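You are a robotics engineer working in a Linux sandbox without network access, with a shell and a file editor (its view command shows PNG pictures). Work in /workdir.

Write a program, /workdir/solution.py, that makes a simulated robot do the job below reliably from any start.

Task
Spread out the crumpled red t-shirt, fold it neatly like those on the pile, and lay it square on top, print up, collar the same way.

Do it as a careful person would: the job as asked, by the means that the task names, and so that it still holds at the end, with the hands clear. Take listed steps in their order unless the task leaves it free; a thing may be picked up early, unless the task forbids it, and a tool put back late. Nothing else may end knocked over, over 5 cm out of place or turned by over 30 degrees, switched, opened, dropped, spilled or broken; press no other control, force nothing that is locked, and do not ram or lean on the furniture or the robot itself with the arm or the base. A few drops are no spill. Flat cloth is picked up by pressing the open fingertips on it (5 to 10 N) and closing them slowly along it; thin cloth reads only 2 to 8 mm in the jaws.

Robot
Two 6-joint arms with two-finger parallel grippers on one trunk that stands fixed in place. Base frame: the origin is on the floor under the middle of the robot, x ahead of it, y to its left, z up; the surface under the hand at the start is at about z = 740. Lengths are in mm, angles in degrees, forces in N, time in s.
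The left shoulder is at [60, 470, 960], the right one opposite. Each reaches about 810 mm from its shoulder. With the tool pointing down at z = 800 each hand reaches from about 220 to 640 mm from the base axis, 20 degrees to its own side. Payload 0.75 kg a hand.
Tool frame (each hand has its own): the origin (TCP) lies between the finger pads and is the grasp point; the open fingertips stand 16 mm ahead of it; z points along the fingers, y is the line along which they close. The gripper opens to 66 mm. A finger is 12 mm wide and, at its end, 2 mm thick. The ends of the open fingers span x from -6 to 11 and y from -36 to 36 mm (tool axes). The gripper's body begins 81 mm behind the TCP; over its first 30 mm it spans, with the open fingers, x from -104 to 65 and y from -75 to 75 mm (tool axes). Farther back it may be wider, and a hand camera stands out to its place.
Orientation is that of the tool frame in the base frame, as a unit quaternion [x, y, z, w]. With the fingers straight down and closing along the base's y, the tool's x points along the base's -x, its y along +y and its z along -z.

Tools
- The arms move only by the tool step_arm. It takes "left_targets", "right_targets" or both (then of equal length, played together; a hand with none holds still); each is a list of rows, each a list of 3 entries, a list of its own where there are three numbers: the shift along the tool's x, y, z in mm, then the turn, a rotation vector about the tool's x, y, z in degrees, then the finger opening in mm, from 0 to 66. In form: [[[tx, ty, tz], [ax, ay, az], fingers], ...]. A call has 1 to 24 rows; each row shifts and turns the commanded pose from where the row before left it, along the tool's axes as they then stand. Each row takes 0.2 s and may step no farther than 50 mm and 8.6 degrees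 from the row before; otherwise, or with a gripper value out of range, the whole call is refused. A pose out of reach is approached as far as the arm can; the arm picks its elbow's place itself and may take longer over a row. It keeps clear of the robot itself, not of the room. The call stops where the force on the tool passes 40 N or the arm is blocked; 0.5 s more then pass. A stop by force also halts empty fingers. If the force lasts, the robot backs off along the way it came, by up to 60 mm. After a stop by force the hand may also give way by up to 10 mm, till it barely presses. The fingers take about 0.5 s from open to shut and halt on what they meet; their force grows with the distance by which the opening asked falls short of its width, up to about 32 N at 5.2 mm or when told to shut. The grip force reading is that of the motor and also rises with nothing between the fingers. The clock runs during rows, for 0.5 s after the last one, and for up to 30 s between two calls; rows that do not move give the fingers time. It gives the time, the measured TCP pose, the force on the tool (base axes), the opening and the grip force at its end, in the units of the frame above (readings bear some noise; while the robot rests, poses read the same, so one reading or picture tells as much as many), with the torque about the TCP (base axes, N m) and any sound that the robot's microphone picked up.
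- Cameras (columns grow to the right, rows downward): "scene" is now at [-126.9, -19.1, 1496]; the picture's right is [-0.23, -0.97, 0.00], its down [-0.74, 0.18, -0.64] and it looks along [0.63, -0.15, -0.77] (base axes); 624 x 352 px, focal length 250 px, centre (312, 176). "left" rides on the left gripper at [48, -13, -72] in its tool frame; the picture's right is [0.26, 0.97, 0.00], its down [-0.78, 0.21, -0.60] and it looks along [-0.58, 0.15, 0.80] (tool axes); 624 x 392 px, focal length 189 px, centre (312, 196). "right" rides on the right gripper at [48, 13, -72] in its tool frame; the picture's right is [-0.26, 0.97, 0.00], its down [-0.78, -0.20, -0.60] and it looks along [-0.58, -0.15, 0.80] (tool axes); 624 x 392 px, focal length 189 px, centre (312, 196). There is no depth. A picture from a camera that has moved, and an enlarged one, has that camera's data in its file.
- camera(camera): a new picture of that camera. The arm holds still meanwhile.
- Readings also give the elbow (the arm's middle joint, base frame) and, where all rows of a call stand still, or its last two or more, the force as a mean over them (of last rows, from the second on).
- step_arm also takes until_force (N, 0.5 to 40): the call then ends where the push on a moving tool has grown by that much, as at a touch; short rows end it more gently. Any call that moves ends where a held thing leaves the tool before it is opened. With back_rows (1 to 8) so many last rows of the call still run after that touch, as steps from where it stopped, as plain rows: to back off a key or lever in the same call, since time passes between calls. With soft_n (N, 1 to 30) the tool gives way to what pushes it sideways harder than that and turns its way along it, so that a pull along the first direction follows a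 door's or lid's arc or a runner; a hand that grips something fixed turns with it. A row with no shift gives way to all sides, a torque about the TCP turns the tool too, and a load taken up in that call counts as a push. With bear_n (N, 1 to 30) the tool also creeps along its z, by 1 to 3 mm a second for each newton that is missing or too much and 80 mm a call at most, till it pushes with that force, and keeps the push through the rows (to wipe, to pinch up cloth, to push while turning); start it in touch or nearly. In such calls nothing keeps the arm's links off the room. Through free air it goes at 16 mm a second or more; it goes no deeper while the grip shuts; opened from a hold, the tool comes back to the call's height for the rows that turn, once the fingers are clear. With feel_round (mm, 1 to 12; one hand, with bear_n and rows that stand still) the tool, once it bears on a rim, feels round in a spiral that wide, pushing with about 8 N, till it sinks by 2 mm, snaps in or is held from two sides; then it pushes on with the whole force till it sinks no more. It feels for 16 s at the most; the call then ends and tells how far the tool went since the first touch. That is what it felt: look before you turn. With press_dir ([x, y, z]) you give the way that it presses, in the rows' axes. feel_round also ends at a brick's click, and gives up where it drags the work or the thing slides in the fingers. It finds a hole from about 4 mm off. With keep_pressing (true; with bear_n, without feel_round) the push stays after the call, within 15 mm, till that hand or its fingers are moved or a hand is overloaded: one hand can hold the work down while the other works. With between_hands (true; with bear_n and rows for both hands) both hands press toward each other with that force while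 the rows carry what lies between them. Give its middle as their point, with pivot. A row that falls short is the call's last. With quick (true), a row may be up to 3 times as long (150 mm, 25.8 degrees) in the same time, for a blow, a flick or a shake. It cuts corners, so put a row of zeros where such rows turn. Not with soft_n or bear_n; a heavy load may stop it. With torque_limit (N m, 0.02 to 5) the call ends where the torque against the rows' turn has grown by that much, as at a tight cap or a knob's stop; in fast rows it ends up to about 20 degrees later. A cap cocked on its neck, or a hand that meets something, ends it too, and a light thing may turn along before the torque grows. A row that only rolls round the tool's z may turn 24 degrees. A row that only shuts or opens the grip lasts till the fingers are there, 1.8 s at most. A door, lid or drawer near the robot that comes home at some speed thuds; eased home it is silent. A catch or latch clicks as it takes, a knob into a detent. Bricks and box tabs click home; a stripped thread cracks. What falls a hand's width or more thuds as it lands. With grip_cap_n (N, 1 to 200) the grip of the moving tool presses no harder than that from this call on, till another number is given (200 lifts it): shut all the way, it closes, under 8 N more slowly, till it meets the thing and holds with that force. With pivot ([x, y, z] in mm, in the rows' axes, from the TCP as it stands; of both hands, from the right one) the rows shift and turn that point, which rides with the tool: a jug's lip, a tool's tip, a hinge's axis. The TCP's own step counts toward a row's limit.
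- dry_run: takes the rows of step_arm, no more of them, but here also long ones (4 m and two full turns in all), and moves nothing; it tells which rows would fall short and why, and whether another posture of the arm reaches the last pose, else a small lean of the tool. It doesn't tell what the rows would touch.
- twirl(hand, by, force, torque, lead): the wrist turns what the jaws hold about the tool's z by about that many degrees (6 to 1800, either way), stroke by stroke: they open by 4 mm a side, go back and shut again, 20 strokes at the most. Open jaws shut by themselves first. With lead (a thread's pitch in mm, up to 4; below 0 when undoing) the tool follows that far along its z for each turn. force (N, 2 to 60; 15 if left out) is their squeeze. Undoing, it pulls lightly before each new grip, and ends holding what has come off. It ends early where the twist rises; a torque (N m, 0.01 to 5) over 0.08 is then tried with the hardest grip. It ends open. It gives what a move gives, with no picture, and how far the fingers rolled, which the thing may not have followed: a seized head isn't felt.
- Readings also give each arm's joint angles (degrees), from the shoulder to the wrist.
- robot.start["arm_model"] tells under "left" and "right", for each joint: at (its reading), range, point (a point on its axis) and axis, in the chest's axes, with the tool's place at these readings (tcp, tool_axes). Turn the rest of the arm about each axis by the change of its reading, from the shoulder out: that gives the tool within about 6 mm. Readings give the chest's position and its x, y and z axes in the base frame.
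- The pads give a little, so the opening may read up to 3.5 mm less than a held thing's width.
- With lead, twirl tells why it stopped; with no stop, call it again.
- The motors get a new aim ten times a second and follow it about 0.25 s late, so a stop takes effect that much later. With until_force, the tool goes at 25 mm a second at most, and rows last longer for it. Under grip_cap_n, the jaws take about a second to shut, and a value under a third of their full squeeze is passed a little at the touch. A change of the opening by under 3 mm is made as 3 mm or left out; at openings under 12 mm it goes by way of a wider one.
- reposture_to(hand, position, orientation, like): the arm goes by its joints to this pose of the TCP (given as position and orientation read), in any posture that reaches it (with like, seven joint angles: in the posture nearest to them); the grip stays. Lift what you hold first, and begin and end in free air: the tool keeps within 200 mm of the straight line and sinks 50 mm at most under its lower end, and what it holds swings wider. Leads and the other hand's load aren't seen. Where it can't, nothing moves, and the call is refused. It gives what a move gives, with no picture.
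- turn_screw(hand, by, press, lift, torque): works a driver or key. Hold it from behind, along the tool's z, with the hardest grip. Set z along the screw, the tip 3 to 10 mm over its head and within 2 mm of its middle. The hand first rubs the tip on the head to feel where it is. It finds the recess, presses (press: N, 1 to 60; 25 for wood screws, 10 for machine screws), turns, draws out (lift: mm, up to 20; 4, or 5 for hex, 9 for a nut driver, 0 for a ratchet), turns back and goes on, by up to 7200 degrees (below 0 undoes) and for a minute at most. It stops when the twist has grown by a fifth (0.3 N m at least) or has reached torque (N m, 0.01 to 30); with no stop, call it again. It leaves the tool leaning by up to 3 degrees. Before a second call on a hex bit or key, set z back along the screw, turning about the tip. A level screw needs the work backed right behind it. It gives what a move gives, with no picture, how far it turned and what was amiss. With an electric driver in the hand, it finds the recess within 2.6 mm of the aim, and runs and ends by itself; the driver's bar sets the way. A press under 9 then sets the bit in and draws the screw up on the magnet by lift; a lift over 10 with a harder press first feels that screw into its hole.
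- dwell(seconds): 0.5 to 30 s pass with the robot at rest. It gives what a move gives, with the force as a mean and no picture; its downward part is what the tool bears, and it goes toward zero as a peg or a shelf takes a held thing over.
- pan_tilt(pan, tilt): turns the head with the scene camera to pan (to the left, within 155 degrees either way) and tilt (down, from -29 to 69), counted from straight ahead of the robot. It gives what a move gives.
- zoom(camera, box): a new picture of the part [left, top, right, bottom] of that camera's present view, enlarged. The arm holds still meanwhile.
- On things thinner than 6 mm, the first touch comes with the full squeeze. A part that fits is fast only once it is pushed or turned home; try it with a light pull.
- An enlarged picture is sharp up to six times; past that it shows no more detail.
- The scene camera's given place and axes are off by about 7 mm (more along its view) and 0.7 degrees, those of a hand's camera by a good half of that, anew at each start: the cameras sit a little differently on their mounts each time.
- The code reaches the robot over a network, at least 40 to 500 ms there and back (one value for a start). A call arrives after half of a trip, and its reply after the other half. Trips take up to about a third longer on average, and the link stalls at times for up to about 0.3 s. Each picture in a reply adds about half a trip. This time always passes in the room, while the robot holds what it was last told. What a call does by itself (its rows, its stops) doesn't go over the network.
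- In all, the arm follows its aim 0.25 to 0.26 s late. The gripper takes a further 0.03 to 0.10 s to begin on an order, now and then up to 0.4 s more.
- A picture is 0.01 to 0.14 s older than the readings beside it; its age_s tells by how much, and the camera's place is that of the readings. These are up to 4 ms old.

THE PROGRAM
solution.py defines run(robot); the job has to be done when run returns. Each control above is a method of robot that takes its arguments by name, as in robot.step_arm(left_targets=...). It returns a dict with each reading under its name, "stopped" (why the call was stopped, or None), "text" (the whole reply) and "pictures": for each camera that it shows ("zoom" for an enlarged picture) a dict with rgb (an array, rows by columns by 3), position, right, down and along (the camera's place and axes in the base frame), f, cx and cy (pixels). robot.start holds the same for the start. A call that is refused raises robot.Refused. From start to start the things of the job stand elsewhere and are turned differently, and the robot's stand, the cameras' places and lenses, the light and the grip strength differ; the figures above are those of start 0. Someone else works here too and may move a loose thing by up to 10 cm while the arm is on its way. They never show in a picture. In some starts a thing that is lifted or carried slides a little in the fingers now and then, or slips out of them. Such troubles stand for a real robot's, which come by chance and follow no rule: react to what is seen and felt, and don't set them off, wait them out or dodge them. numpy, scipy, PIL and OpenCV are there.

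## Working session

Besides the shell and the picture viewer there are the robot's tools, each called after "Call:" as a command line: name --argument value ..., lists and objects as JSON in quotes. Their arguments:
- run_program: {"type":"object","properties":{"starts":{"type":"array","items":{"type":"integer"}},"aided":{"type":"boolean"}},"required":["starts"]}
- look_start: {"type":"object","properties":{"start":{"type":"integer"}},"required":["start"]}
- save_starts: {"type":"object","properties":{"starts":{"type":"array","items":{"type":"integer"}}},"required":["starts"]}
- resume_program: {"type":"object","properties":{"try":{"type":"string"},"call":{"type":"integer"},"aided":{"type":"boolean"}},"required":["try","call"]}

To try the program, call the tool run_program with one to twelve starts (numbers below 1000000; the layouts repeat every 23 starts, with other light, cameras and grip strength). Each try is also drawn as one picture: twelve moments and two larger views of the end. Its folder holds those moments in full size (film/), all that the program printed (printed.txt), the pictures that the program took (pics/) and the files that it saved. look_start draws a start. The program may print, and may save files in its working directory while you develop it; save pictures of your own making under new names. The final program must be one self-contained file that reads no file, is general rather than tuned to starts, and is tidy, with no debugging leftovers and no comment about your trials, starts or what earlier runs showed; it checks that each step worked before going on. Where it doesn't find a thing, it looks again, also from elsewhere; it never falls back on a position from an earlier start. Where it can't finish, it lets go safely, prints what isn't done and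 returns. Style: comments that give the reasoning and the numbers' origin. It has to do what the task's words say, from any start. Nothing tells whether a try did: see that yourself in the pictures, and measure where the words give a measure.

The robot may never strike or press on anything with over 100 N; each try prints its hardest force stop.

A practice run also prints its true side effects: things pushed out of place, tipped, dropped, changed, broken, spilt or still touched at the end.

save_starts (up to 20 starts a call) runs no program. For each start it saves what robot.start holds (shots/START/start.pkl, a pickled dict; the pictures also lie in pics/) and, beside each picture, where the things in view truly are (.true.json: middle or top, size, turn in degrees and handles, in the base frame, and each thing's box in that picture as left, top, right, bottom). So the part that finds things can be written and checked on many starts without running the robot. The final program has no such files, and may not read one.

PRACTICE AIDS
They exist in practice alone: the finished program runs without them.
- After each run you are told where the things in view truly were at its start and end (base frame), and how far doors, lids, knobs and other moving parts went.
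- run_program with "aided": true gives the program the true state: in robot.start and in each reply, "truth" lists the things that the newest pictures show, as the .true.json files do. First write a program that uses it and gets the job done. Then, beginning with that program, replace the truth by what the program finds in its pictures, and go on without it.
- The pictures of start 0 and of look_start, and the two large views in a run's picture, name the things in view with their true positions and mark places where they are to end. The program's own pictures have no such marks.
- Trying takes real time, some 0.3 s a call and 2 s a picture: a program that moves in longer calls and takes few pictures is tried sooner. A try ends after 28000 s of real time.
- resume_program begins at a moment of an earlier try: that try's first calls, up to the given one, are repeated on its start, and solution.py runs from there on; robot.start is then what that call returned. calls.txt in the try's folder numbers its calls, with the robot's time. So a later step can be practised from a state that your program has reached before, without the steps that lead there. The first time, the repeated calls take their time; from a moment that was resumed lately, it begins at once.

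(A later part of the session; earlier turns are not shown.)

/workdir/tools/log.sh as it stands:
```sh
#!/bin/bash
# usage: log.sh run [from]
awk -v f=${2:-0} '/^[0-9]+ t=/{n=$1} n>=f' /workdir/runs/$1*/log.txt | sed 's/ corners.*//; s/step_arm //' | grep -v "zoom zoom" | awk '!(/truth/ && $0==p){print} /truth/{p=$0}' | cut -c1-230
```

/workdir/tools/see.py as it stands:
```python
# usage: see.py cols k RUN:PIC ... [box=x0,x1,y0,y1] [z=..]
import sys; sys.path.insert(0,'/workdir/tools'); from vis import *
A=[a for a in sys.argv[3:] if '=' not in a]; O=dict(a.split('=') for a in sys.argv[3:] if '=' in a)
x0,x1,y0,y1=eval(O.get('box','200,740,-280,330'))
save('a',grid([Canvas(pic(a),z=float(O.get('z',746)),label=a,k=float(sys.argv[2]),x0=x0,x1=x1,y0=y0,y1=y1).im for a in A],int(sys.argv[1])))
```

```bash
cd /workdir && grep -H "^calibrated" runs/*/log.txt | cut -c6-150; tools/log.sh 043_start16 124 | sed -n 1,32p | cut -c1-170; tools/log.sh 043_start7 84 | sed -n 1,30p | cut -c1-170; python tools/see.py 3 0.7 043_start16:145 043_start16:153 043_start16:163 043_start7:105 043_start7:111 043_start7:122 box=200,690,-200,180 z=750
```

```text
032_start6/log.txt:calibrated 4 [ 0.4  -0.03  0.32] {'left': array([-10.,   0.,   0.]), 'right': array([11., -2.,  0.])}
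032_start7/log.txt:calibrated 4 [-0.7  -0.5  -0.58] {'left': array([ 1., -0.,  0.]), 'right': array([0., 0., 0.])}
037_start10/log.txt:calibrated 4 [0.09 0.77 0.07] {'left': array([-14.,  -0.,   0.]), 'right': array([14., -2.,  0.])}
037_start20/log.txt:calibrated 4 [ 0.62 -0.01  0.51] {'left': array([4., 1., 0.]), 'right': array([-5., -0.,  0.])}
038_start14/log.txt:calibrated 4 [0.12 0.4  0.1 ] {'left': array([-12.,   2.,   0.]), 'right': array([13., -3.,  0.])}
038_start4/log.txt:calibrated 4 [0.1  0.32 0.08] {'left': array([ 4., -4.,  0.]), 'right': array([-3.,  4.,  0.])}
041_start22/log.txt:calibrated 4 [-0.02  0.15 -0.02] {'left': array([-3., -1.,  0.]), 'right': array([3., 1., 0.])}
041_start8/log.txt:calibrated 4 [-0.44 -0.19 -0.36] {'left': array([-6., -1.,  0.]), 'right': array([5., 0., 0.])}
042_start12/log.txt:calibrated 4 [-0.37 -1.12 -0.3 ] {'left': array([ 7., -6.,  0.]), 'right': array([-7.,  6.,  0.])}
042_start3/log.txt:calibrated 4 [0.72 0.53 0.58] {'left': array([8., 2., 0.]), 'right': array([-9., -1.,  0.])}
043_start16/log.txt:calibrated 4 [-0.39 -0.19 -0.32] {'left': array([ 9., -3.,  0.]), 'right': array([-9.,  4.,  0.])}
043_start7/log.txt:calibrated 4 [-0.72 -0.5  -0.59] {'left': array([ 1., -0.,  0.]), 'right': array([-0.,  0.,  0.])}
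124 t=194.0 real=8 press_and_shut<pinch | l [254, 49, 745] F[-2, 5, 10] gap 2.7/28 | r [282, -93, 751] F[2, 1, 13] gap 7.1/4
     truth [[624, 18, 757], [633, -25, 761], [331, 18, 770], [305, -55, 750]] neck [233, -27, 748] open 0.46 top 784.0
125 t=194.8 real=9 press_and_shut<pinch | l [254, 49, 745] F[-2, 5, 10] gap 2.7/28 | r [282, -93, 751] F[3, 1, 12] gap 7.3/4
126 t=196.3 real=18 carry<fold_in_half | l [212, 46, 849] F[2, -3, -5] gap 2.7/28 | r [242, -93, 854] F[6, 8, -3] gap 3.4/27
     truth [[554, 12, 759], [568, -26, 760], [287, 12, 804], [254, -54, 805]] neck [188, -40, 838] open 0.44 top 865.0
length back 39.985006716718885 hem [582.24142075  -4.46092197] end [606.14428426  -2.30381376]
128 t=197.7 real=13 carry<steer | l [300, 42, 874] F[-5, 7, 0] gap 2.7/28 | r [328, -103, 869] F[-5, -6, 0] gap 3.4/27
     truth [[553, 12, 758], [568, -26, 760], [377, -10, 789], [339, -61, 823]] neck [279, -43, 863] open 0.34 top 890.0
129 t=199.0 real=17 carry<steer | l [422, 55, 865] F[-8, 8, 0] gap 2.7/28 | r [454, -92, 869] F[-9, -6, 0] gap 3.4/27
     truth [[554, 13, 758], [569, -26, 760], [455, -16, 762], [454, -53, 811]] neck [404, -29, 864] open 0.26 top 887.0
130 t=200.3 real=16 carry<steer | l [528, 65, 862] F[-12, 9, -1] gap 2.7/28 | r [556, -82, 860] F[-16, -10, -2] gap 3.4/27
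     truth [[555, 13, 757], [575, -32, 759], [528, -8, 756], [545, -43, 800]] neck [512, -18, 866] open 0.22 top 884.0
131 t=201.3 real=18 carry<steer | l [555, 72, 825] F[-12, 9, 1] gap 2.7/28 | r [589, -78, 826] F[-17, -12, 0] gap 3.4/27
     truth [[556, 12, 757], [577, -34, 759], [530, -7, 751], [563, -40, 772]] neck [553, -11, 838] open 0.22 top 854.0
132 t=202.3 real=23 carry<steer | l [576, 70, 790] F[-13, 9, 2] gap 2.7/28 | r [612, -75, 795] F[2, 3, 3] gap 3.4/27
     truth [[559, 12, 753], [583, -32, 754], [532, -7, 751], [570, -38, 758]] neck [576, -9, 804] open 0.24 top 824.0
133 t=203.1 real=19 carry<steer | l [595, 68, 767] F[2, -1, 3] gap 2.7/28 | r [620, -77, 762] F[1, 1, 4] gap 3.4/27
     truth [[561, 11, 751], [586, -33, 747], [534, -6, 751], [573, -38, 752]] neck [598, -10, 784] open 0.24 top 794.0
134 t=204.7 real=32 wipe_off<fold_in_half | l [634, 82, 781] F[-1, 0, -3] gap 23.7/0 | r [654, -84, 771] F[-8, -4, -2] gap 24.4/0
     truth [[567, 11, 752], [594, -30, 748], [541, -8, 751], [582, -37, 754]] neck [647, 7, 742] open 0.29 top 777.0
135 t=208.1 real=11 step_aside<wipe_off | l [294, 470, 977] F[7, -1, 1] gap 39.7/0 | r [312, -472, 976] F[8, 0, 1] gap 40.3/0
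packet [535. -20.] 12.7 [181. 224.] out 5.69682057750957 print 3064.0
demand the packet is not neat True
pile at [ 315. -361.] 2
138 t=212.2 real=4 move_pile<lay_on_pile | r [331, -481, 779] F[4, -1, 3] gap 65.9/0
139 t=215.6 real=8 move_pile<lay_on_pile | r [321, -363, 762] F[6, 0, -9] gap 65.9/0
140 t=219.5 real=4 move_pile<lay_on_pile | r [306, -472, 979] F[-7, -1, -5] gap 39.9/0
pile at [ 304. -244.] 6
packet [535. -20.] 12.7 [181. 224.] out 5.737971271388346 print 3056.0
demand the packet is not neat True
tail 133.66396527157164 grip [555.79541909 -15.76181324] span 122.95977527843814
143 t=223.0 real=4 pinch<lay_on_pile | l [531, 61, 801] F[-7, 6, 2] gap 65.7/0 | r [579, -87, 806] F[-5, -3, 2] gap 65.9/0
84 t=151.0 real=3 press_and_shut<pinch | l [287, 35, 755] F[2, -1, 3] gap 34.6/0 | r [304, -105, 754] F[1, 2, 3] gap 35.3/0
     truth [[666, 26, 764], [635, -29, 760], [354, 20, 764], [380, -74, 761]] neck [277, -29, 742] open 0.46 top 773.0
85 t=152.0 real=5 press_and_shut<pinch | l [286, 36, 747] F[-1, 2, 4] gap 34.6/0 | r [303, -106, 749] F[0, -1, 3] gap 35.3/0
     truth [[666, 26, 764], [635, -29, 760], [353, 21, 763], [380, -75, 761]] neck [277, -29, 742] open 0.47 top 773.0
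86 t=153.0 real=5 press_and_shut<pinch | l [285, 35, 744] F[-2, 3, 8] gap 34.6/0 | r [303, -105, 746] F[-4, -4, 9] gap 35.3/0
     truth [[666, 26, 764], [635, -29, 760], [353, 21, 763], [380, -75, 761]] neck [277, -29, 742] open 0.46 top 774.0
87 t=154.4 real=11 press_and_shut<pinch | l [285, 30, 745] F[-3, 2, 14] gap 4.0/16 | r [306, -103, 747] F[0, -3, 11] gap 3.2/31
     truth [[663, 28, 763], [636, -32, 760], [343, 16, 763], [370, -80, 760]] neck [269, -30, 745] open 0.46 top 775.0
88 t=156.3 real=13 carry<fold_in_half | l [213, 25, 852] F[4, -10, -4] gap 3.2/31 | r [228, -105, 858] F[5, 7, -4] gap 3.2/31
     truth [[555, 6, 759], [532, -60, 760], [266, 5, 814], [282, -89, 810]] neck [191, -35, 845] open 0.43 top 867.0
     truth [[555, 6, 759], [532, -60, 760], [266, 5, 814], [282, -89, 810]] neck [191, -35, 846] open 0.43 top 868.0
length back 77.77235956444247 hem [572.47669836 -29.74596295] end [585.64247869 -28.62905432]
90 t=158.3 real=12 carry<steer | l [300, 18, 874] F[-5, 8, 0] gap 2.9/31 | r [312, -122, 868] F[-6, -5, 0] gap 3.2/31
     truth [[554, 6, 759], [532, -61, 761], [354, -13, 806], [339, -108, 802]] neck [282, -44, 874] open 0.35 top 879.0
91 t=159.9 real=12 carry<steer | l [409, 25, 865] F[-7, 8, 0] gap 2.9/31 | r [420, -114, 867] F[-9, -6, -1] gap 3.2/30
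     truth [[555, 6, 759], [532, -60, 761], [441, -24, 769], [413, -107, 794]] neck [404, -34, 880] open 0.29 top 893.0
92 t=161.5 real=9 carry<steer | l [512, 36, 862] F[-12, 9, 0] gap 2.9/31 | r [525, -103, 861] F[-11, -7, -1] gap 3.2/31
     truth [[555, 4, 760], [533, -60, 761], [516, -19, 759], [504, -93, 787]] neck [522, -23, 876] open 0.24 top 886.0
93 t=162.6 real=8 carry<steer | l [544, 39, 826] F[-13, 11, 0] gap 2.9/31 | r [558, -102, 824] F[-12, -8, 0] gap 3.2/31
     truth [[555, -1, 760], [532, -59, 759], [513, -22, 745], [516, -92, 766]] neck [561, -20, 838] open 0.24 top 851.0
94 t=163.8 real=10 carry<steer | l [567, 40, 790] F[-14, 11, 2] gap 2.9/31 | r [578, -100, 790] F[-13, -8, 2] gap 3.2/31
     truth [[560, -8, 757], [533, -59, 755], [513, -22, 745], [519, -90, 767]] neck [583, -18, 804] open 0.25 top 817.0
95 t=164.8 real=16 carry<steer | l [583, 40, 766] F[2, -2, 3] gap 2.9/31 | r [595, -98, 761] F[-16, -9, 2] gap 3.2/31
     truth [[569, -8, 751], [544, -57, 754], [519, -21, 745], [535, -91, 763]] neck [609, -17, 770] open 0.26 top 780.0
96 t=166.9 real=31 wipe_off<fold_in_half | l [615, 57, 769] F[18, -13, -6] gap 23.8/0 | r [634, -104, 779] F[-8, -5, -2] gap 24.1/0
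     truth [[567, -7, 752], [543, -57, 756], [519, -21, 745], [532, -89, 765]] neck [613, -13, 742] open 0.28 top 775.0
97 t=170.5 real=6 step_aside<wipe_off | l [303, 465, 976] F[9, -2, 1] gap 39.6/0 | r [304, -464, 979] F[8, -1, 2] gap 40.3/0
packet [500. -40.] 5.3 [194. 216.] out 4.236255632917178 print 3756.0
demand the packet is not neat True
pile at [ 465. -373.] 4
```

View /workdir/view/a.png

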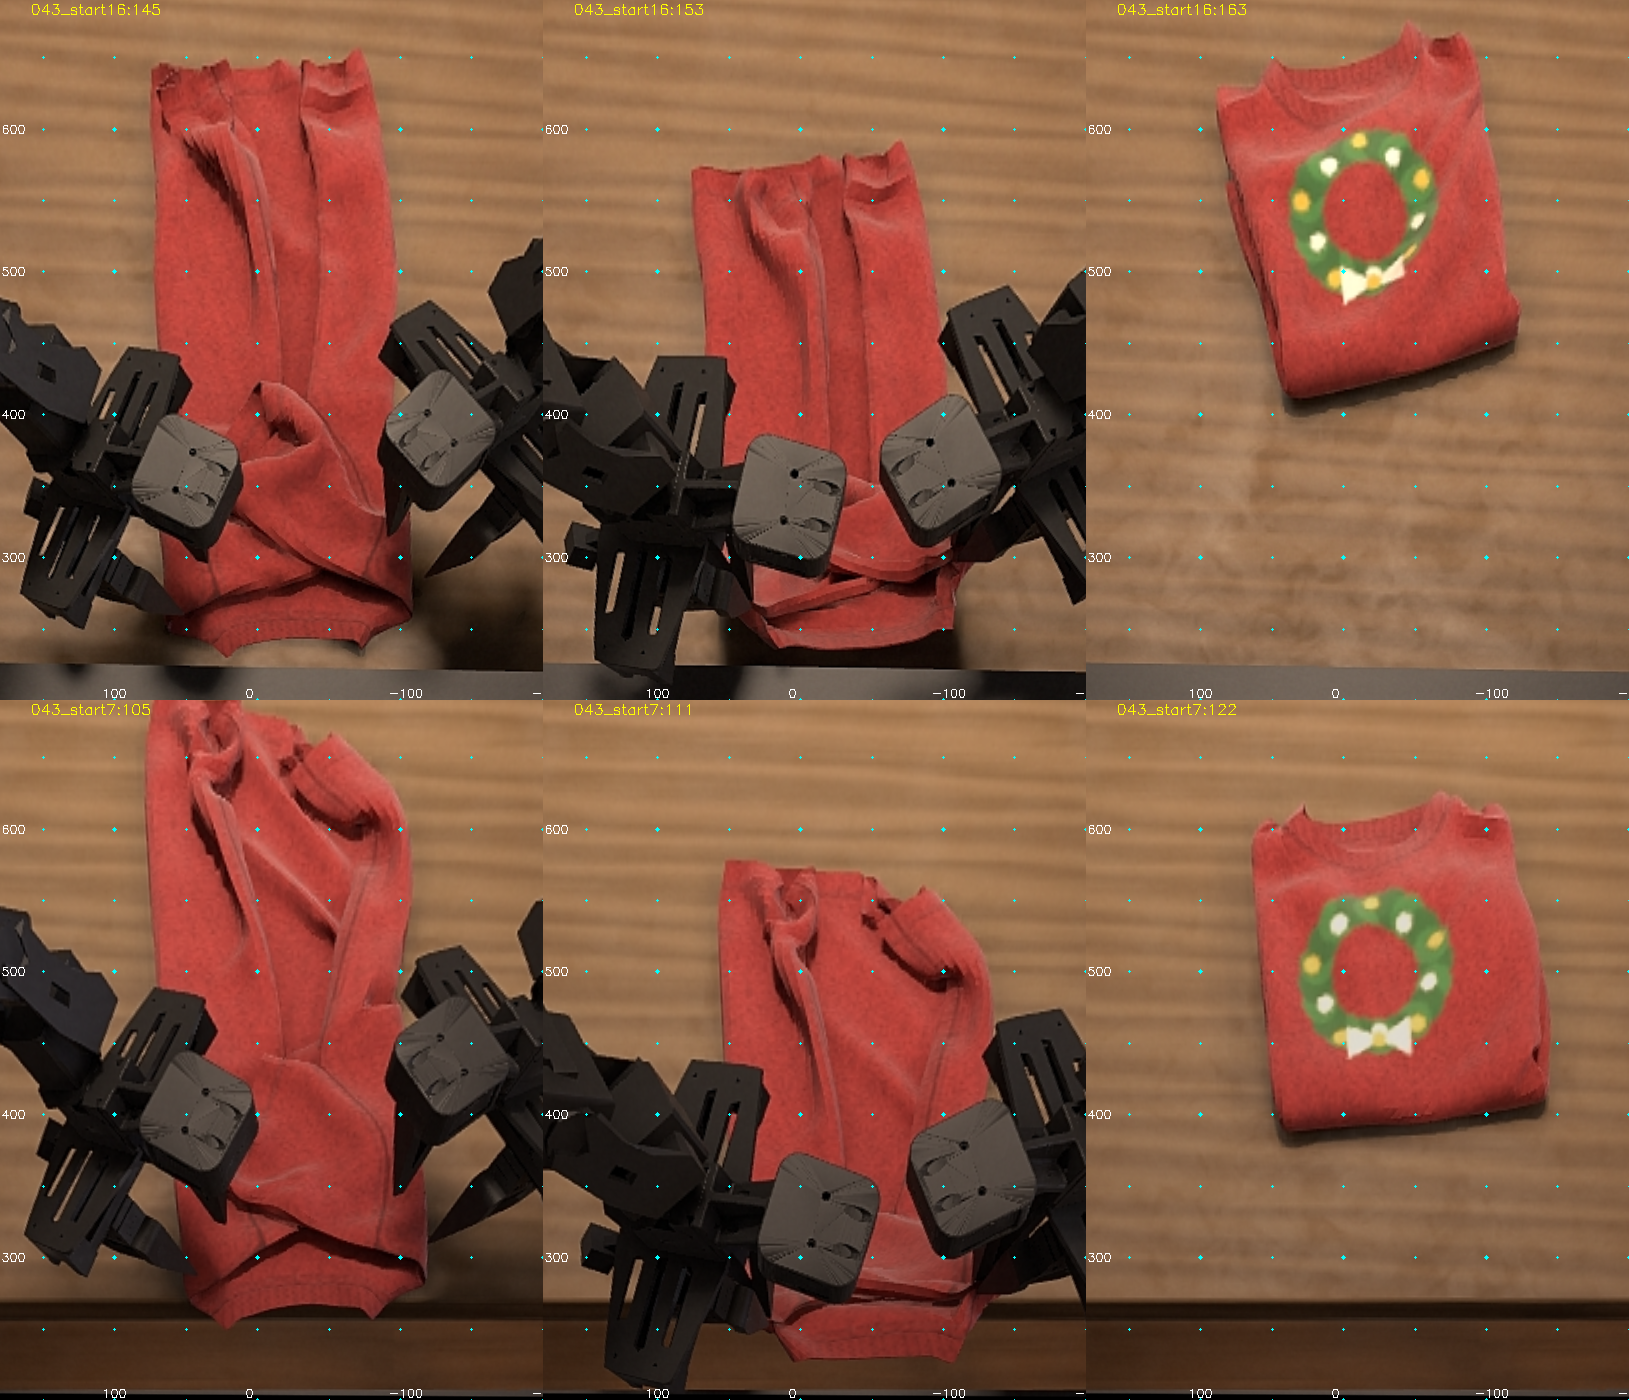

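```bash
cd /workdir && wc -l src/*.py && cat src/a_doc.py && cat src/a_motion.py
```

```text
   13 src/a_doc.py
  215 src/a_motion.py
  283 src/b_vision.py
  634 src/c_job.py
   46 src/dev_log.py
 1191 total
"""Spread out the red t-shirt, fold it like those on the pile and lay it square on top.

1. The heap is hung from a corner and from the end that then trails, and laid out by this diagonal.
   That leaves neck and shoulders flat.
2. Hung from its shoulders, the shirt is laid out print down, with its collar toward the robot.
3. The sleeves are folded in and take the sides with them; the sides are drawn further in at the hem.
4. The shoulders are brought over the hem, which turns the print up and the collar away from the robot.
5. The packet keeps its shape only when carried by both sides, and the left hand does not reach the pile.
   So the pile is slid nearer, gets the packet, and is slid back to its place.

Every step begins with a look that checks the step before. Lengths are in mm and angles in degrees,
in the robot's base frame.
"""
from collections import namedtuple
from contextlib import suppress

import cv2
import numpy as np
from scipy import ndimage
from scipy.spatial.transform import Rotation as Rot

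LEFT, RIGHT = 'left', 'right'
HANDS = (LEFT, RIGHT)
SIDE = {LEFT: 1, RIGHT: -1}          # sign of y on each hand's own side
OTHER = {LEFT: RIGHT, RIGHT: LEFT}
SHOULDER = {hand: np.array([60., 470 * SIDE[hand], 960]) for hand in HANDS}
TABLE = 740.
TIP = np.array([3., 0, 15])          # middle of the fingertips, in the tool frame
DOWN = Rot.from_quat([0, 1, 0, 0])   # fingers down, closing along the base's y


class Setback(Exception):
    """A step did not work out; it is tried again from what is then seen."""


class Spoilt(Setback):
    """The shirt does not lie as this step needs it, and has to be spread out anew."""


def vec(*parts):
    return np.hstack(parts).astype(float)


def unit(v):
    return v / np.linalg.norm(v)


def direction(degrees):
    return np.array([np.cos(np.radians(degrees)), np.sin(np.radians(degrees))])


def bearing(v):
    return np.degrees(np.arctan2(v[1], v[0]))


def wrap(degrees, period=360):
    return (degrees + period / 2) % period - period / 2


# ---------------------------------------------------------------- the arms

def radial(hand, point):
    """Heading from the hand's shoulder to a point."""
    return bearing(np.asarray(point)[:2] - SHOULDER[hand][:2])


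def attitude(yaw, lean=0, toward=None):
    """Fingers down and closing across the heading yaw, then leant so that they point toward a heading."""
    axis = vec(direction((yaw if toward is None else toward) - 90), 0)
    return Rot.from_rotvec(axis * np.radians(lean)) * Rot.from_euler('z', yaw, degrees=True) * DOWN


def lean_of(rot):
    return np.degrees(np.arccos(np.clip(-rot.apply([0, 0, 1])[2], -1, 1)))


def steepest(tip):
    """The lean at which the gripper's body (65 mm to the side, 97 mm behind the tips) is 15 mm over the table."""
    return np.interp(tip[2] - TABLE, [0, 30, 70, 300], [46, 55, 66, 82])


def spare_reach(hand, tip, rot):
    """Reach left over at a pose, in mm.

    From the arm model: upper arm 306, forearm 300, wrist to TCP 200. The shoulder stops with the
    elbow 302 out and 46 up, so below that only the forearm reaches on.
    """
    wrist = tip - rot.apply(TIP + [0, 0, 200]) - SHOULDER[hand]
    out = np.hypot(wrist[0], wrist[1])
    if wrist[2] > 90:
        return 603 - np.hypot(out, wrist[2])
    return 300 - np.hypot(max(out - 302, 0), wrist[2] - 46)


Goal = namedtuple('Goal', 'tip rot gap', defaults=(None, None, None))   # None: as before


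def in_air(hand, tip, yaw=None, gap=None, lean=0, toward=None):
    """A goal that leans outward just as far as the reach asks; leaning in the arm's plane spares the wrist."""
    tip = vec(tip)
    out = radial(hand, tip)
    leans = np.arange(min(lean, steepest(tip)), steepest(tip) + 1, 2)
    rots = [attitude(out if yaw is None else yaw, each, out if toward is None else toward) for each in leans]
    spare = np.array([spare_reach(hand, tip, rot) for rot in rots])
    best = np.argmax(np.minimum(spare, 20))
    if spare[best] < 8:      # beyond reach: stop short in x, which keeps the hands' distance in y
        return in_air(hand, tip - [4, 0, 0], yaw, gap, lean, toward) if tip[0] > 250 else Goal(tip, rots[best], gap)
    return Goal(tip, rots[best], gap)


def within_reach(hand, goal, bias):
    """The goal, leant outward by as little as keeps the wrist in reach; if that won't do, drawn in as well."""
    out, read = radial(hand, goal.tip), goal.tip - bias
    rots = [attitude(0, more, out) * DOWN.inv() * goal.rot for more in range(0, 40, 2)]
    rots = rots[:1] + [rot for rot in rots if lean_of(rot) <= steepest(goal.tip)]
    rot = max(rots, key=lambda each: min(spare_reach(hand, read, each), 7))
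    return Goal(goal.tip - vec(direction(out), 0) * max(5 - spare_reach(hand, read, rot), 0), rot, goal.gap)


def on_table(hand, point, yaw=None, lean=0):
    """A goal with both fingertips on a point of the table, as near the wished yaw as reach allows; else None."""
    tip, out = vec(point, TABLE), radial(hand, point)
    if tip[0] < 245:         # the gripper would meet the robot's own plate, which ends at x = 185
        return None
    yaw = out if yaw is None else out + wrap(yaw - out)
    for turned in np.linspace(yaw, out, 10):
        for leant in range(lean, 45, 2):
            # Both fingertips still press if the jaws tilt sideways by up to 5 degrees.
            skew = np.degrees(np.arcsin(min(5 / max(leant, 1), 1)))
            rot = attitude(turned, leant, turned + np.clip(out - turned, -skew, skew))
            if spare_reach(hand, tip, rot) > 8:
                return Goal(tip, rot)
    return None


class Arms:
    """Moves the fingertips along straight lines between goals given in the base frame."""

    def __init__(self, robot):
        self.robot = robot
        self.reading = robot.start
        self.bias = {hand: np.zeros(3) for hand in HANDS}
        self.asked = {}
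        for hand in HANDS:
            gripping = self.reading[hand + '_grip_force'] > 2
            self.asked[hand] = Goal(self.tip(hand), self.rot(hand), 0 if gripping else min(self.gap(hand), 66))

    def rot(self, hand):
        return Rot.from_quat(self.reading[hand + '_orientation'])

    def tip(self, hand):
        return vec(self.reading[hand + '_position']) + self.rot(hand).apply(TIP) + self.bias[hand]

    def yaw(self, hand):
        """The heading across which the fingers were last told to close."""
        return bearing(self.asked[hand].rot.apply([0, 1, 0])) - 90

    def correct(self, hand, by):
        """Note that the fingertips truly stand this much off from where they are read."""
        self.bias[hand] += by
        self.asked[hand] = self.asked[hand]._replace(tip=self.asked[hand].tip + by)

    def gap(self, hand):
        return self.reading[hand + '_finger_gap']

    def lag(self, hand):
        """How far the soft joints leave the fingertips from where they were sent."""
        return self.tip(hand) - self.asked[hand].tip

    def upward_force(self, hand):
        return self.reading[hand + '_contact_force'][2]

    def give(self, hand):
        """How far the arm yields to a newton from below: as a cantilever does, 1.4 mm at 650 from the shoulder."""
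        return 1.4 * (np.linalg.norm((self.tip(hand) - SHOULDER[hand])[:2]) / 650) ** 3

    def has_shut(self, hand):
        return self.reading[hand + '_grip_force'] > 4

    def holds(self, hand):
        """Empty jaws read 0; the shirt's two layers read 1 mm, and 2 when doubled."""
        return self.asked[hand].gap == 0 and self.gap(hand) > 0.15

    def move(self, *ways, step=45):
        """Pass through the ways, each a dict of hand: Goal, in rows of at most step mm and 7.5 degrees."""
        hands = [hand for hand in HANDS if any(hand in way for way in ways)]
        track = [{hand: self.asked[hand] for hand in hands}]
        for way in ways:
            begin = track[-1]
            end = {hand: Goal(*(old if new is None else new for new, old in zip(way.get(hand, Goal()), begin[hand])))
                   for hand in hands}
            end = {hand: within_reach(hand, end[hand], self.bias[hand]) for hand in hands}
            shift = {hand: end[hand].tip - begin[hand].tip for hand in hands}
            turn = {hand: (begin[hand].rot.inv() * end[hand].rot).as_rotvec() for hand in hands}
            count = int(np.ceil(max(max(np.linalg.norm(shift[hand]) / step,
                                        np.degrees(np.linalg.norm(turn[hand])) / 7.5, 1) for hand in hands)))
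            for part in np.arange(1, count + 1) / count:
                track.append({hand: Goal(begin[hand].tip + part * shift[hand],
                                         begin[hand].rot * Rot.from_rotvec(part * turn[hand]), end[hand].gap)
                              for hand in hands})
        for first in range(0, len(track) - 1, 24):
            self.play(track[first:first + 25])

    def play(self, track):
        """One call of step_arm from the first pose of the track to its last."""
        rows = {}
        for hand in track[0]:
            poses = [(goal.tip - goal.rot.apply(TIP), goal.rot, goal.gap) for goal in (each[hand] for each in track)]
            rows[hand + '_targets'] = [
                [rot0.inv().apply(place - place0).tolist(), (rot0.inv() * rot).as_rotvec(degrees=True).tolist(), float(gap)]
                for (place0, rot0, _), (place, rot, gap) in zip(poses, poses[1:])]
        self.reading = self.robot.step_arm(**rows)
        self.asked.update(track[-1])
        stopped = self.reading['stopped']
        if stopped or 'out of reach' in self.reading['text'] or any(np.linalg.norm(self.lag(hand)) > 50 for hand in track[0]):
            # The call ended early for both hands, so later rows start from where they stand.
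            reached = 1 + np.argmin([sum(np.linalg.norm(each[hand].tip - self.tip(hand)) for hand in each) for each in track[1:]])
            for hand in track[0]:
                self.asked[hand] = Goal(self.tip(hand), self.rot(hand), track[reached][hand].gap)
            # Open fingers that press hard count as holding something, which seems lost as soon as they ease off.
            if not (stopped and 'left the tool' in stopped and all(goal.gap > 0 for goal in track[0].values())):
                raise Setback('a move ended early: %s' % (stopped or 'out of reach'))
            self.move(*track[reached:])

    @staticmethod
    def aside(hand):
        """Beside the work and out of the scene camera's way."""
        return Goal(vec(300, 470 * SIDE[hand], 980), attitude(0), 40)
```

```bash
cd /workdir && cat src/b_vision.py
```

```text
# ---------------------------------------------------------------- pictures

CELL = 2.                            # mm to a pixel of a plan view
CORNER = np.array([190., -560])      # base x, y of a plan view's first pixel
PLAN = CORNER + CELL * np.moveaxis(np.indices((300, 540)), 0, -1)   # base x, y of every pixel


class Picture:
    """A picture with its camera; fix turns the camera's axes by what calibration has found."""

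    def __init__(self, data, fix=Rot.identity()):
        self.rgb = np.ascontiguousarray(data['rgb'])
        self.place = vec(data['position'])
        self.axes = fix.apply([data['right'], data['down'], data['along']])
        self.focal, self.centre = data['f'], vec(data['cx'], data['cy'])

    def project(self, points):
        seen = (np.asarray(points, float) - self.place) @ self.axes.T
        return self.centre + self.focal * seen[..., :2] / seen[..., 2:]

    def ray(self, pixel):
        return unit(vec((pixel - self.centre) / self.focal, 1) @ self.axes)

    def sample(self, points):
        """The colours seen at a grid of points; black outside the picture."""
        pixels = (self.project(points) - 0.5).astype(np.float32)
        return cv2.remap(self.rgb, pixels[..., 0], pixels[..., 1], cv2.INTER_LINEAR)

    def plan(self, height):
        """The picture as seen from straight above, true for what lies at this height."""
        return self.sample(np.dstack([PLAN, np.full(PLAN.shape[:2], height)]))


def channels(rgb):
    return np.moveaxis(cv2.GaussianBlur(rgb.astype(np.float32), (0, 0), 0.7), -1, 0)


def is_red(rgb):
    """In any light the shirt's green lies a tenth of the way from its blue to its red, the wood's half way."""
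    red, green, blue = channels(rgb)
    return (red > 30) & (green < 0.76 * red) & (green - blue < 0.29 * (red - blue))


def is_green(rgb):
    red, green, blue = channels(rgb)
    return (green > 25) & (green > 1.05 * red) & (green > 1.12 * blue)


def disc(radius):
    return cv2.getStructuringElement(cv2.MORPH_ELLIPSE, (2 * radius + 1,) * 2)


def opened(mask, radius):
    return cv2.morphologyEx(mask.astype(np.uint8), cv2.MORPH_OPEN, disc(radius)) > 0


def closed(mask, radius):
    return cv2.morphologyEx(mask.astype(np.uint8), cv2.MORPH_CLOSE, disc(radius)) > 0


def largest(mask):
    labels, count = ndimage.label(mask)
    return labels == 1 + np.argmax(np.bincount(labels.ravel())[1:]) if count else mask


def area(mask):
    return mask.sum() * CELL ** 2


def at_points(plan, points):
    """A plan view's values at base x, y."""
    index = (np.asarray(points, float) - CORNER) / CELL
    return ndimage.map_coordinates(plan, np.moveaxis(np.atleast_2d(index), -1, 0), float, order=1, mode='nearest')


def outline(mask):
    """The outer boundary of a plan mask, in base x, y."""
    contours, _ = cv2.findContours(mask.astype(np.uint8), cv2.RETR_EXTERNAL, cv2.CHAIN_APPROX_NONE)
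    return CORNER + CELL * max(contours, key=len)[:, 0, ::-1]


def shirt_in(rgb):
    """Masks of the shirt and of its green print; green that lies mostly outside the red's hull is something else."""
    labels, _ = ndimage.label(opened(is_red(rgb), 1))
    sizes = np.bincount(labels.ravel(), labels.ravel() > 0)
    red = (sizes > max(0.08 * sizes.max(), 0))[labels]       # an arm may cut the shirt in two
    printed, hull = np.zeros_like(red), np.zeros(red.shape, np.uint8)
    if red.any():
        cv2.fillConvexPoly(hull, cv2.convexHull(np.argwhere(red)[:, ::-1]), 1)
    labels, _ = ndimage.label(closed(is_green(rgb), 3) & ~red)
    for label in np.flatnonzero(np.bincount(labels.ravel())[1:] > 12) + 1:
        if hull[labels == label].mean() > 0.7:
            printed |= labels == label
    return ndimage.binary_fill_holes(closed(red | printed, 2)), printed


class Frame:
    """A place and heading on the table: v runs along the heading, u to the left of it."""

    def __init__(self, origin, heading):
        self.origin, self.heading = vec(origin), wrap(heading)
        self.axes = np.array([direction(heading + 90), direction(heading)])

    def place(self, u, v):
        return self.origin + np.stack(np.broadcast_arrays(u, v), -1) @ self.axes

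    def local(self, points):
        return (points - self.origin) @ self.axes.T


# ---------------------------------------------------------------- the shirt

# Points of the flat shirt's outline, measured in plan views: u from the middle line, v from the hem.
HEM, SLEEVE_TIP, SEAM = vec(155, 0), vec(255, 320), vec(148, 390)
FLAT_AREA = 146000.


class Sight:
    """The shirt as one picture shows it on the table."""

    def __init__(self, picture, height=TABLE + 4):
        self.picture = picture
        plan = picture.plan(height)
        self.mask, self.printed = shirt_in(plan)
        self.cut_off = (ndimage.binary_dilation(self.mask, iterations=2) & ~plan.any(2)).any()
        inside = self.mask.astype(np.uint8)
        self.depth = CELL * (cv2.distanceTransform(inside, cv2.DIST_L2, 5)
                             - cv2.distanceTransform(1 - inside, cv2.DIST_L2, 5) + 0.5 - inside)

    def edge(self, start, way):
        """The last point with cloth on a ray of up to 300 mm; its start if there is none."""
        points = start + np.arange(300)[:, None] * way
        return points[np.flatnonzero(vec(1, at_points(self.depth, points[1:])) > 0).max()]

    def sides(self, frame, vs):
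        """The outline's left and right points, each as the median of those at these distances along a frame."""
        return np.array([np.median([self.edge(frame.place(0, v), sign * frame.axes[0]) for v in vs], 0) for sign in (1, -1)])

    def inward(self, point):
        """The way from a point toward the cloth around it."""
        around = PLAN[self.mask & (np.linalg.norm(PLAN - point, axis=2) < 30)]
        return unit(around.mean(0) - point + 1e-6) if len(around) else vec(0, 0)

    def within(self, point, depth):
        """The nearest point that lies so deep inside the outline."""
        deep = PLAN[self.depth >= min(depth, self.depth.max())]
        return deep[np.argmin(np.linalg.norm(deep - point, axis=1))]

    def walk(self, point, distances):
        """The points so far on along the outline: anticlockwise, or clockwise for negative distances."""
        edge = ndimage.gaussian_filter1d(outline(self.mask), 1.2, axis=0, mode='wrap')
        if cv2.contourArea(edge.astype(np.float32), oriented=True) < 0:
            edge = edge[::-1]
        edge = np.roll(edge, -np.argmin(np.linalg.norm(edge - point, axis=1)), 0)
        gone = vec(0, np.cumsum(np.linalg.norm(np.diff(edge, axis=0), axis=1)))
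        return np.stack([np.interp(distances, gone, each, period=gone[-1] + CELL) for each in edge.T], -1)

    def find_body(self):
        """Of a shirt with its hem away from the robot, the frame that runs from there midway between its sides."""
        cloth = PLAN[self.mask]
        line = Frame(cloth.mean(0) + [230, 0], 180)
        for _ in range(2):
            low, high = (self.sides(line, vs).mean(0) for vs in ((60, 80, 100), (160, 180, 200)))
            line = Frame(self.edge(high, unit(low - high + [1e-6, 0])), bearing(high - low))
        return line

    def find_neck(self):
        """The neckband's left and right end on such a shirt: two spikes, 98 to 116 apart, near the middle line's end."""
        body = self.find_body()
        along = np.arange(-200, 201, 2)
        edge = self.walk(self.edge(body.place(0, 250), body.axes[1]), along)

        def turn(reach):
            heading = bearing((np.roll(edge, -reach, 0) - edge).T)
            return wrap(heading - np.roll(heading, reach))

        # A spike turns sharply within 10 mm, and unlike a corner has turned back again within 32.
        spike = np.minimum(turn(5) - 0.6 * np.maximum(turn(16), 0), 40)
        pairs = np.array([(first, first + apart) for apart in range(49, 59) for first in range(16, len(edge) - 16 - apart)])
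        merit = spike[pairs].min(1) + 0.3 * spike[pairs].max(1) - 0.12 * abs(along[pairs].mean(1))
        return edge[pairs[merit.argmax()]]

    def find_seams(self):
        """For each hand, where a sleeve's seam meets the shoulder's edge; None if the shoulders do not show.

        Cloth bends but does not stretch, so a seam lies a known way along the outline: 100 from the neckband's end.
        """
        if area(self.mask) > 0.8 * FLAT_AREA:
            return {hand: self.walk(end, -100 * SIDE[hand]) for hand, end in zip(HANDS, self.find_neck())}
        # From a sleeve's tip that trails they lie 128 and up to 430 on; only that edge runs so far without a corner.
        edge, found = outline(self.mask), []
        for hand in HANDS:
            tip = edge[np.argmax(edge @ [-1, 0.7 * SIDE[hand]])]
            cuff, cut, near, neck, end, *beyond = self.walk(tip, SIDE[hand] * vec(-40, 40, 128, 200, 400, range(430, 330, -5)))
            sharp, straight, reach = np.linalg.norm([cuff - cut, neck - tip, end - tip], axis=1)
            LOG('chain', hand, round(sharp), round(straight), round(reach))  #DEV
            if sharp < 68 and straight > 186 and reach > 342:
                # Ridges take up some of that way, but the other sleeve points straight away from the robot.
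                far = next((point for point in beyond if point[0] < edge[:, 0].max() - 118), beyond[-1])
                found.append((reach, {hand: near, OTHER[hand]: far}))
        return max(found, key=lambda each: each[0])[1] if found else None


# ---------------------------------------------------------------- folded shirts

PILE_TOP = TABLE + 62                # three folded shirts of about 21 mm
PILE_SIZE = vec(175, 215)            # of its top face, across and along; the rounded edges add 7 all round
NEAT_SIZE = PILE_SIZE + 14
SEEN_SIZE = NEAT_SIZE - [0, 14]      # up to the middle of the collar, where fit_box puts the far side


def fit_box(mask, rough, straight=2):
    """Frame and size of the rectangle that a folded shirt fills, with a heading near a rough one.

    The heading is taken from so many of its sides, in the order right, left, near.
    """
    edge = outline(mask)

    def sides(heading):
        """Per side, the offsets of the outline's points along its middle part."""
        local = Frame(edge.mean(0), heading).local(edge)
        part = 2 * (local - local.min(0)) / np.ptp(local, axis=0) - 1
        return [local[(abs(part[:, 1 - axis]) < 0.75) & (sign * part[:, axis] > 0.55), axis] for axis in (0, 1) for sign in (-1, 1)]

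    def roughness(heading):
        return sum(abs(side - np.median(side)).mean() if len(side) else np.inf for side in sides(heading)[:straight])

    heading = min(rough + np.arange(-15, 15.1, 0.5), key=roughness)
    right, left, near, far = (np.median(side) if len(side) else 0 for side in sides(heading))
    low, high = vec(right, near), vec(left, far)
    return Frame(Frame(edge.mean(0), heading).place(*(low + high) / 2), heading), high - low


def sticks_out(mask, frame, size):
    """How far a mask passes the right, left and near side of a rectangle; at the far side stands the collar."""
    u, v = frame.local(outline(mask)).T
    return max(abs(u).max() - size[0] / 2, -v.min() - size[1] / 2)


def find_pile(picture):
    """The frame at the middle of the pile's top shirt, heading for its collar; None if it is not in full view."""
    plan = picture.plan(PILE_TOP - 8)     # the outline seen is that of the rounded edge, a little under the top
    top = largest(opened(ndimage.binary_fill_holes(closed(largest(opened(is_green(plan), 2)), 1)), 6))
    if not 0.75 < area(top) / PILE_SIZE.prod() < 1.25:
        return None
    extent, angle = cv2.minAreaRect(outline(top).astype(np.float32))[1:]
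    pile, size = fit_box(top, angle + (90 if extent[1] > extent[0] else 0))
    if abs(size - PILE_SIZE).max() > 22:
        return None
    # The print's pale dots and bow lie toward the fold, away from the collar.
    red = channels(plan)[0]
    pale = top & (red > 1.6 * np.median(red[top])) & (ndimage.distance_transform_edt(top) > 6)
    if pale.any() and pile.local(PLAN[pale])[:, 1].mean() > 0:
        return Frame(pile.origin, pile.heading + 180)
    return pile


# ---------------------------------------------------------------- the robot and the table in pictures

def find_fingertip(picture, empty, tip, rot):
    """The pixel of a shut gripper's tip, given the same view without it; None if it is not near where it is read."""
    expected = picture.project(tip)
    along = unit(expected - picture.project(tip - rot.apply([0, 0, 30])))
    now, before = channels(picture.rgb), channels(empty.rgb)
    # The black fingers leave under half of the light that the table or the shirt gave; their shadow leaves more.
    nearby = np.hypot(*(np.indices(now.shape[1:]) - expected[::-1, None, None])) < 40
    finger = largest(nearby & (now[0] < 0.5 * before[0]))
    pixels = np.argwhere(finger)[:, ::-1] + 0.5
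    if len(pixels) < 60:
        return None
    ahead = pixels @ along
    found = pixels[ahead > ahead.max() - 1.5].mean(0)
    return found if np.linalg.norm(found - expected) < 32 else None


def find_near_edge(sight):
    """The least x at which the table is seen: it ends there, or the robot's grey plate hides the rest."""
    red, _, blue = channels(sight.picture.plan(TABLE))
    free = (abs(PLAN[0, :, 1] - 60) < 230) & (sight.depth[:70].max(0) < -20)
    warmth = np.median((red - blue)[:70, free], axis=1)
    return PLAN[np.flatnonzero(vec(0, warmth) < 0.55 * np.median(warmth[50:])).max(), 0, 0]
```

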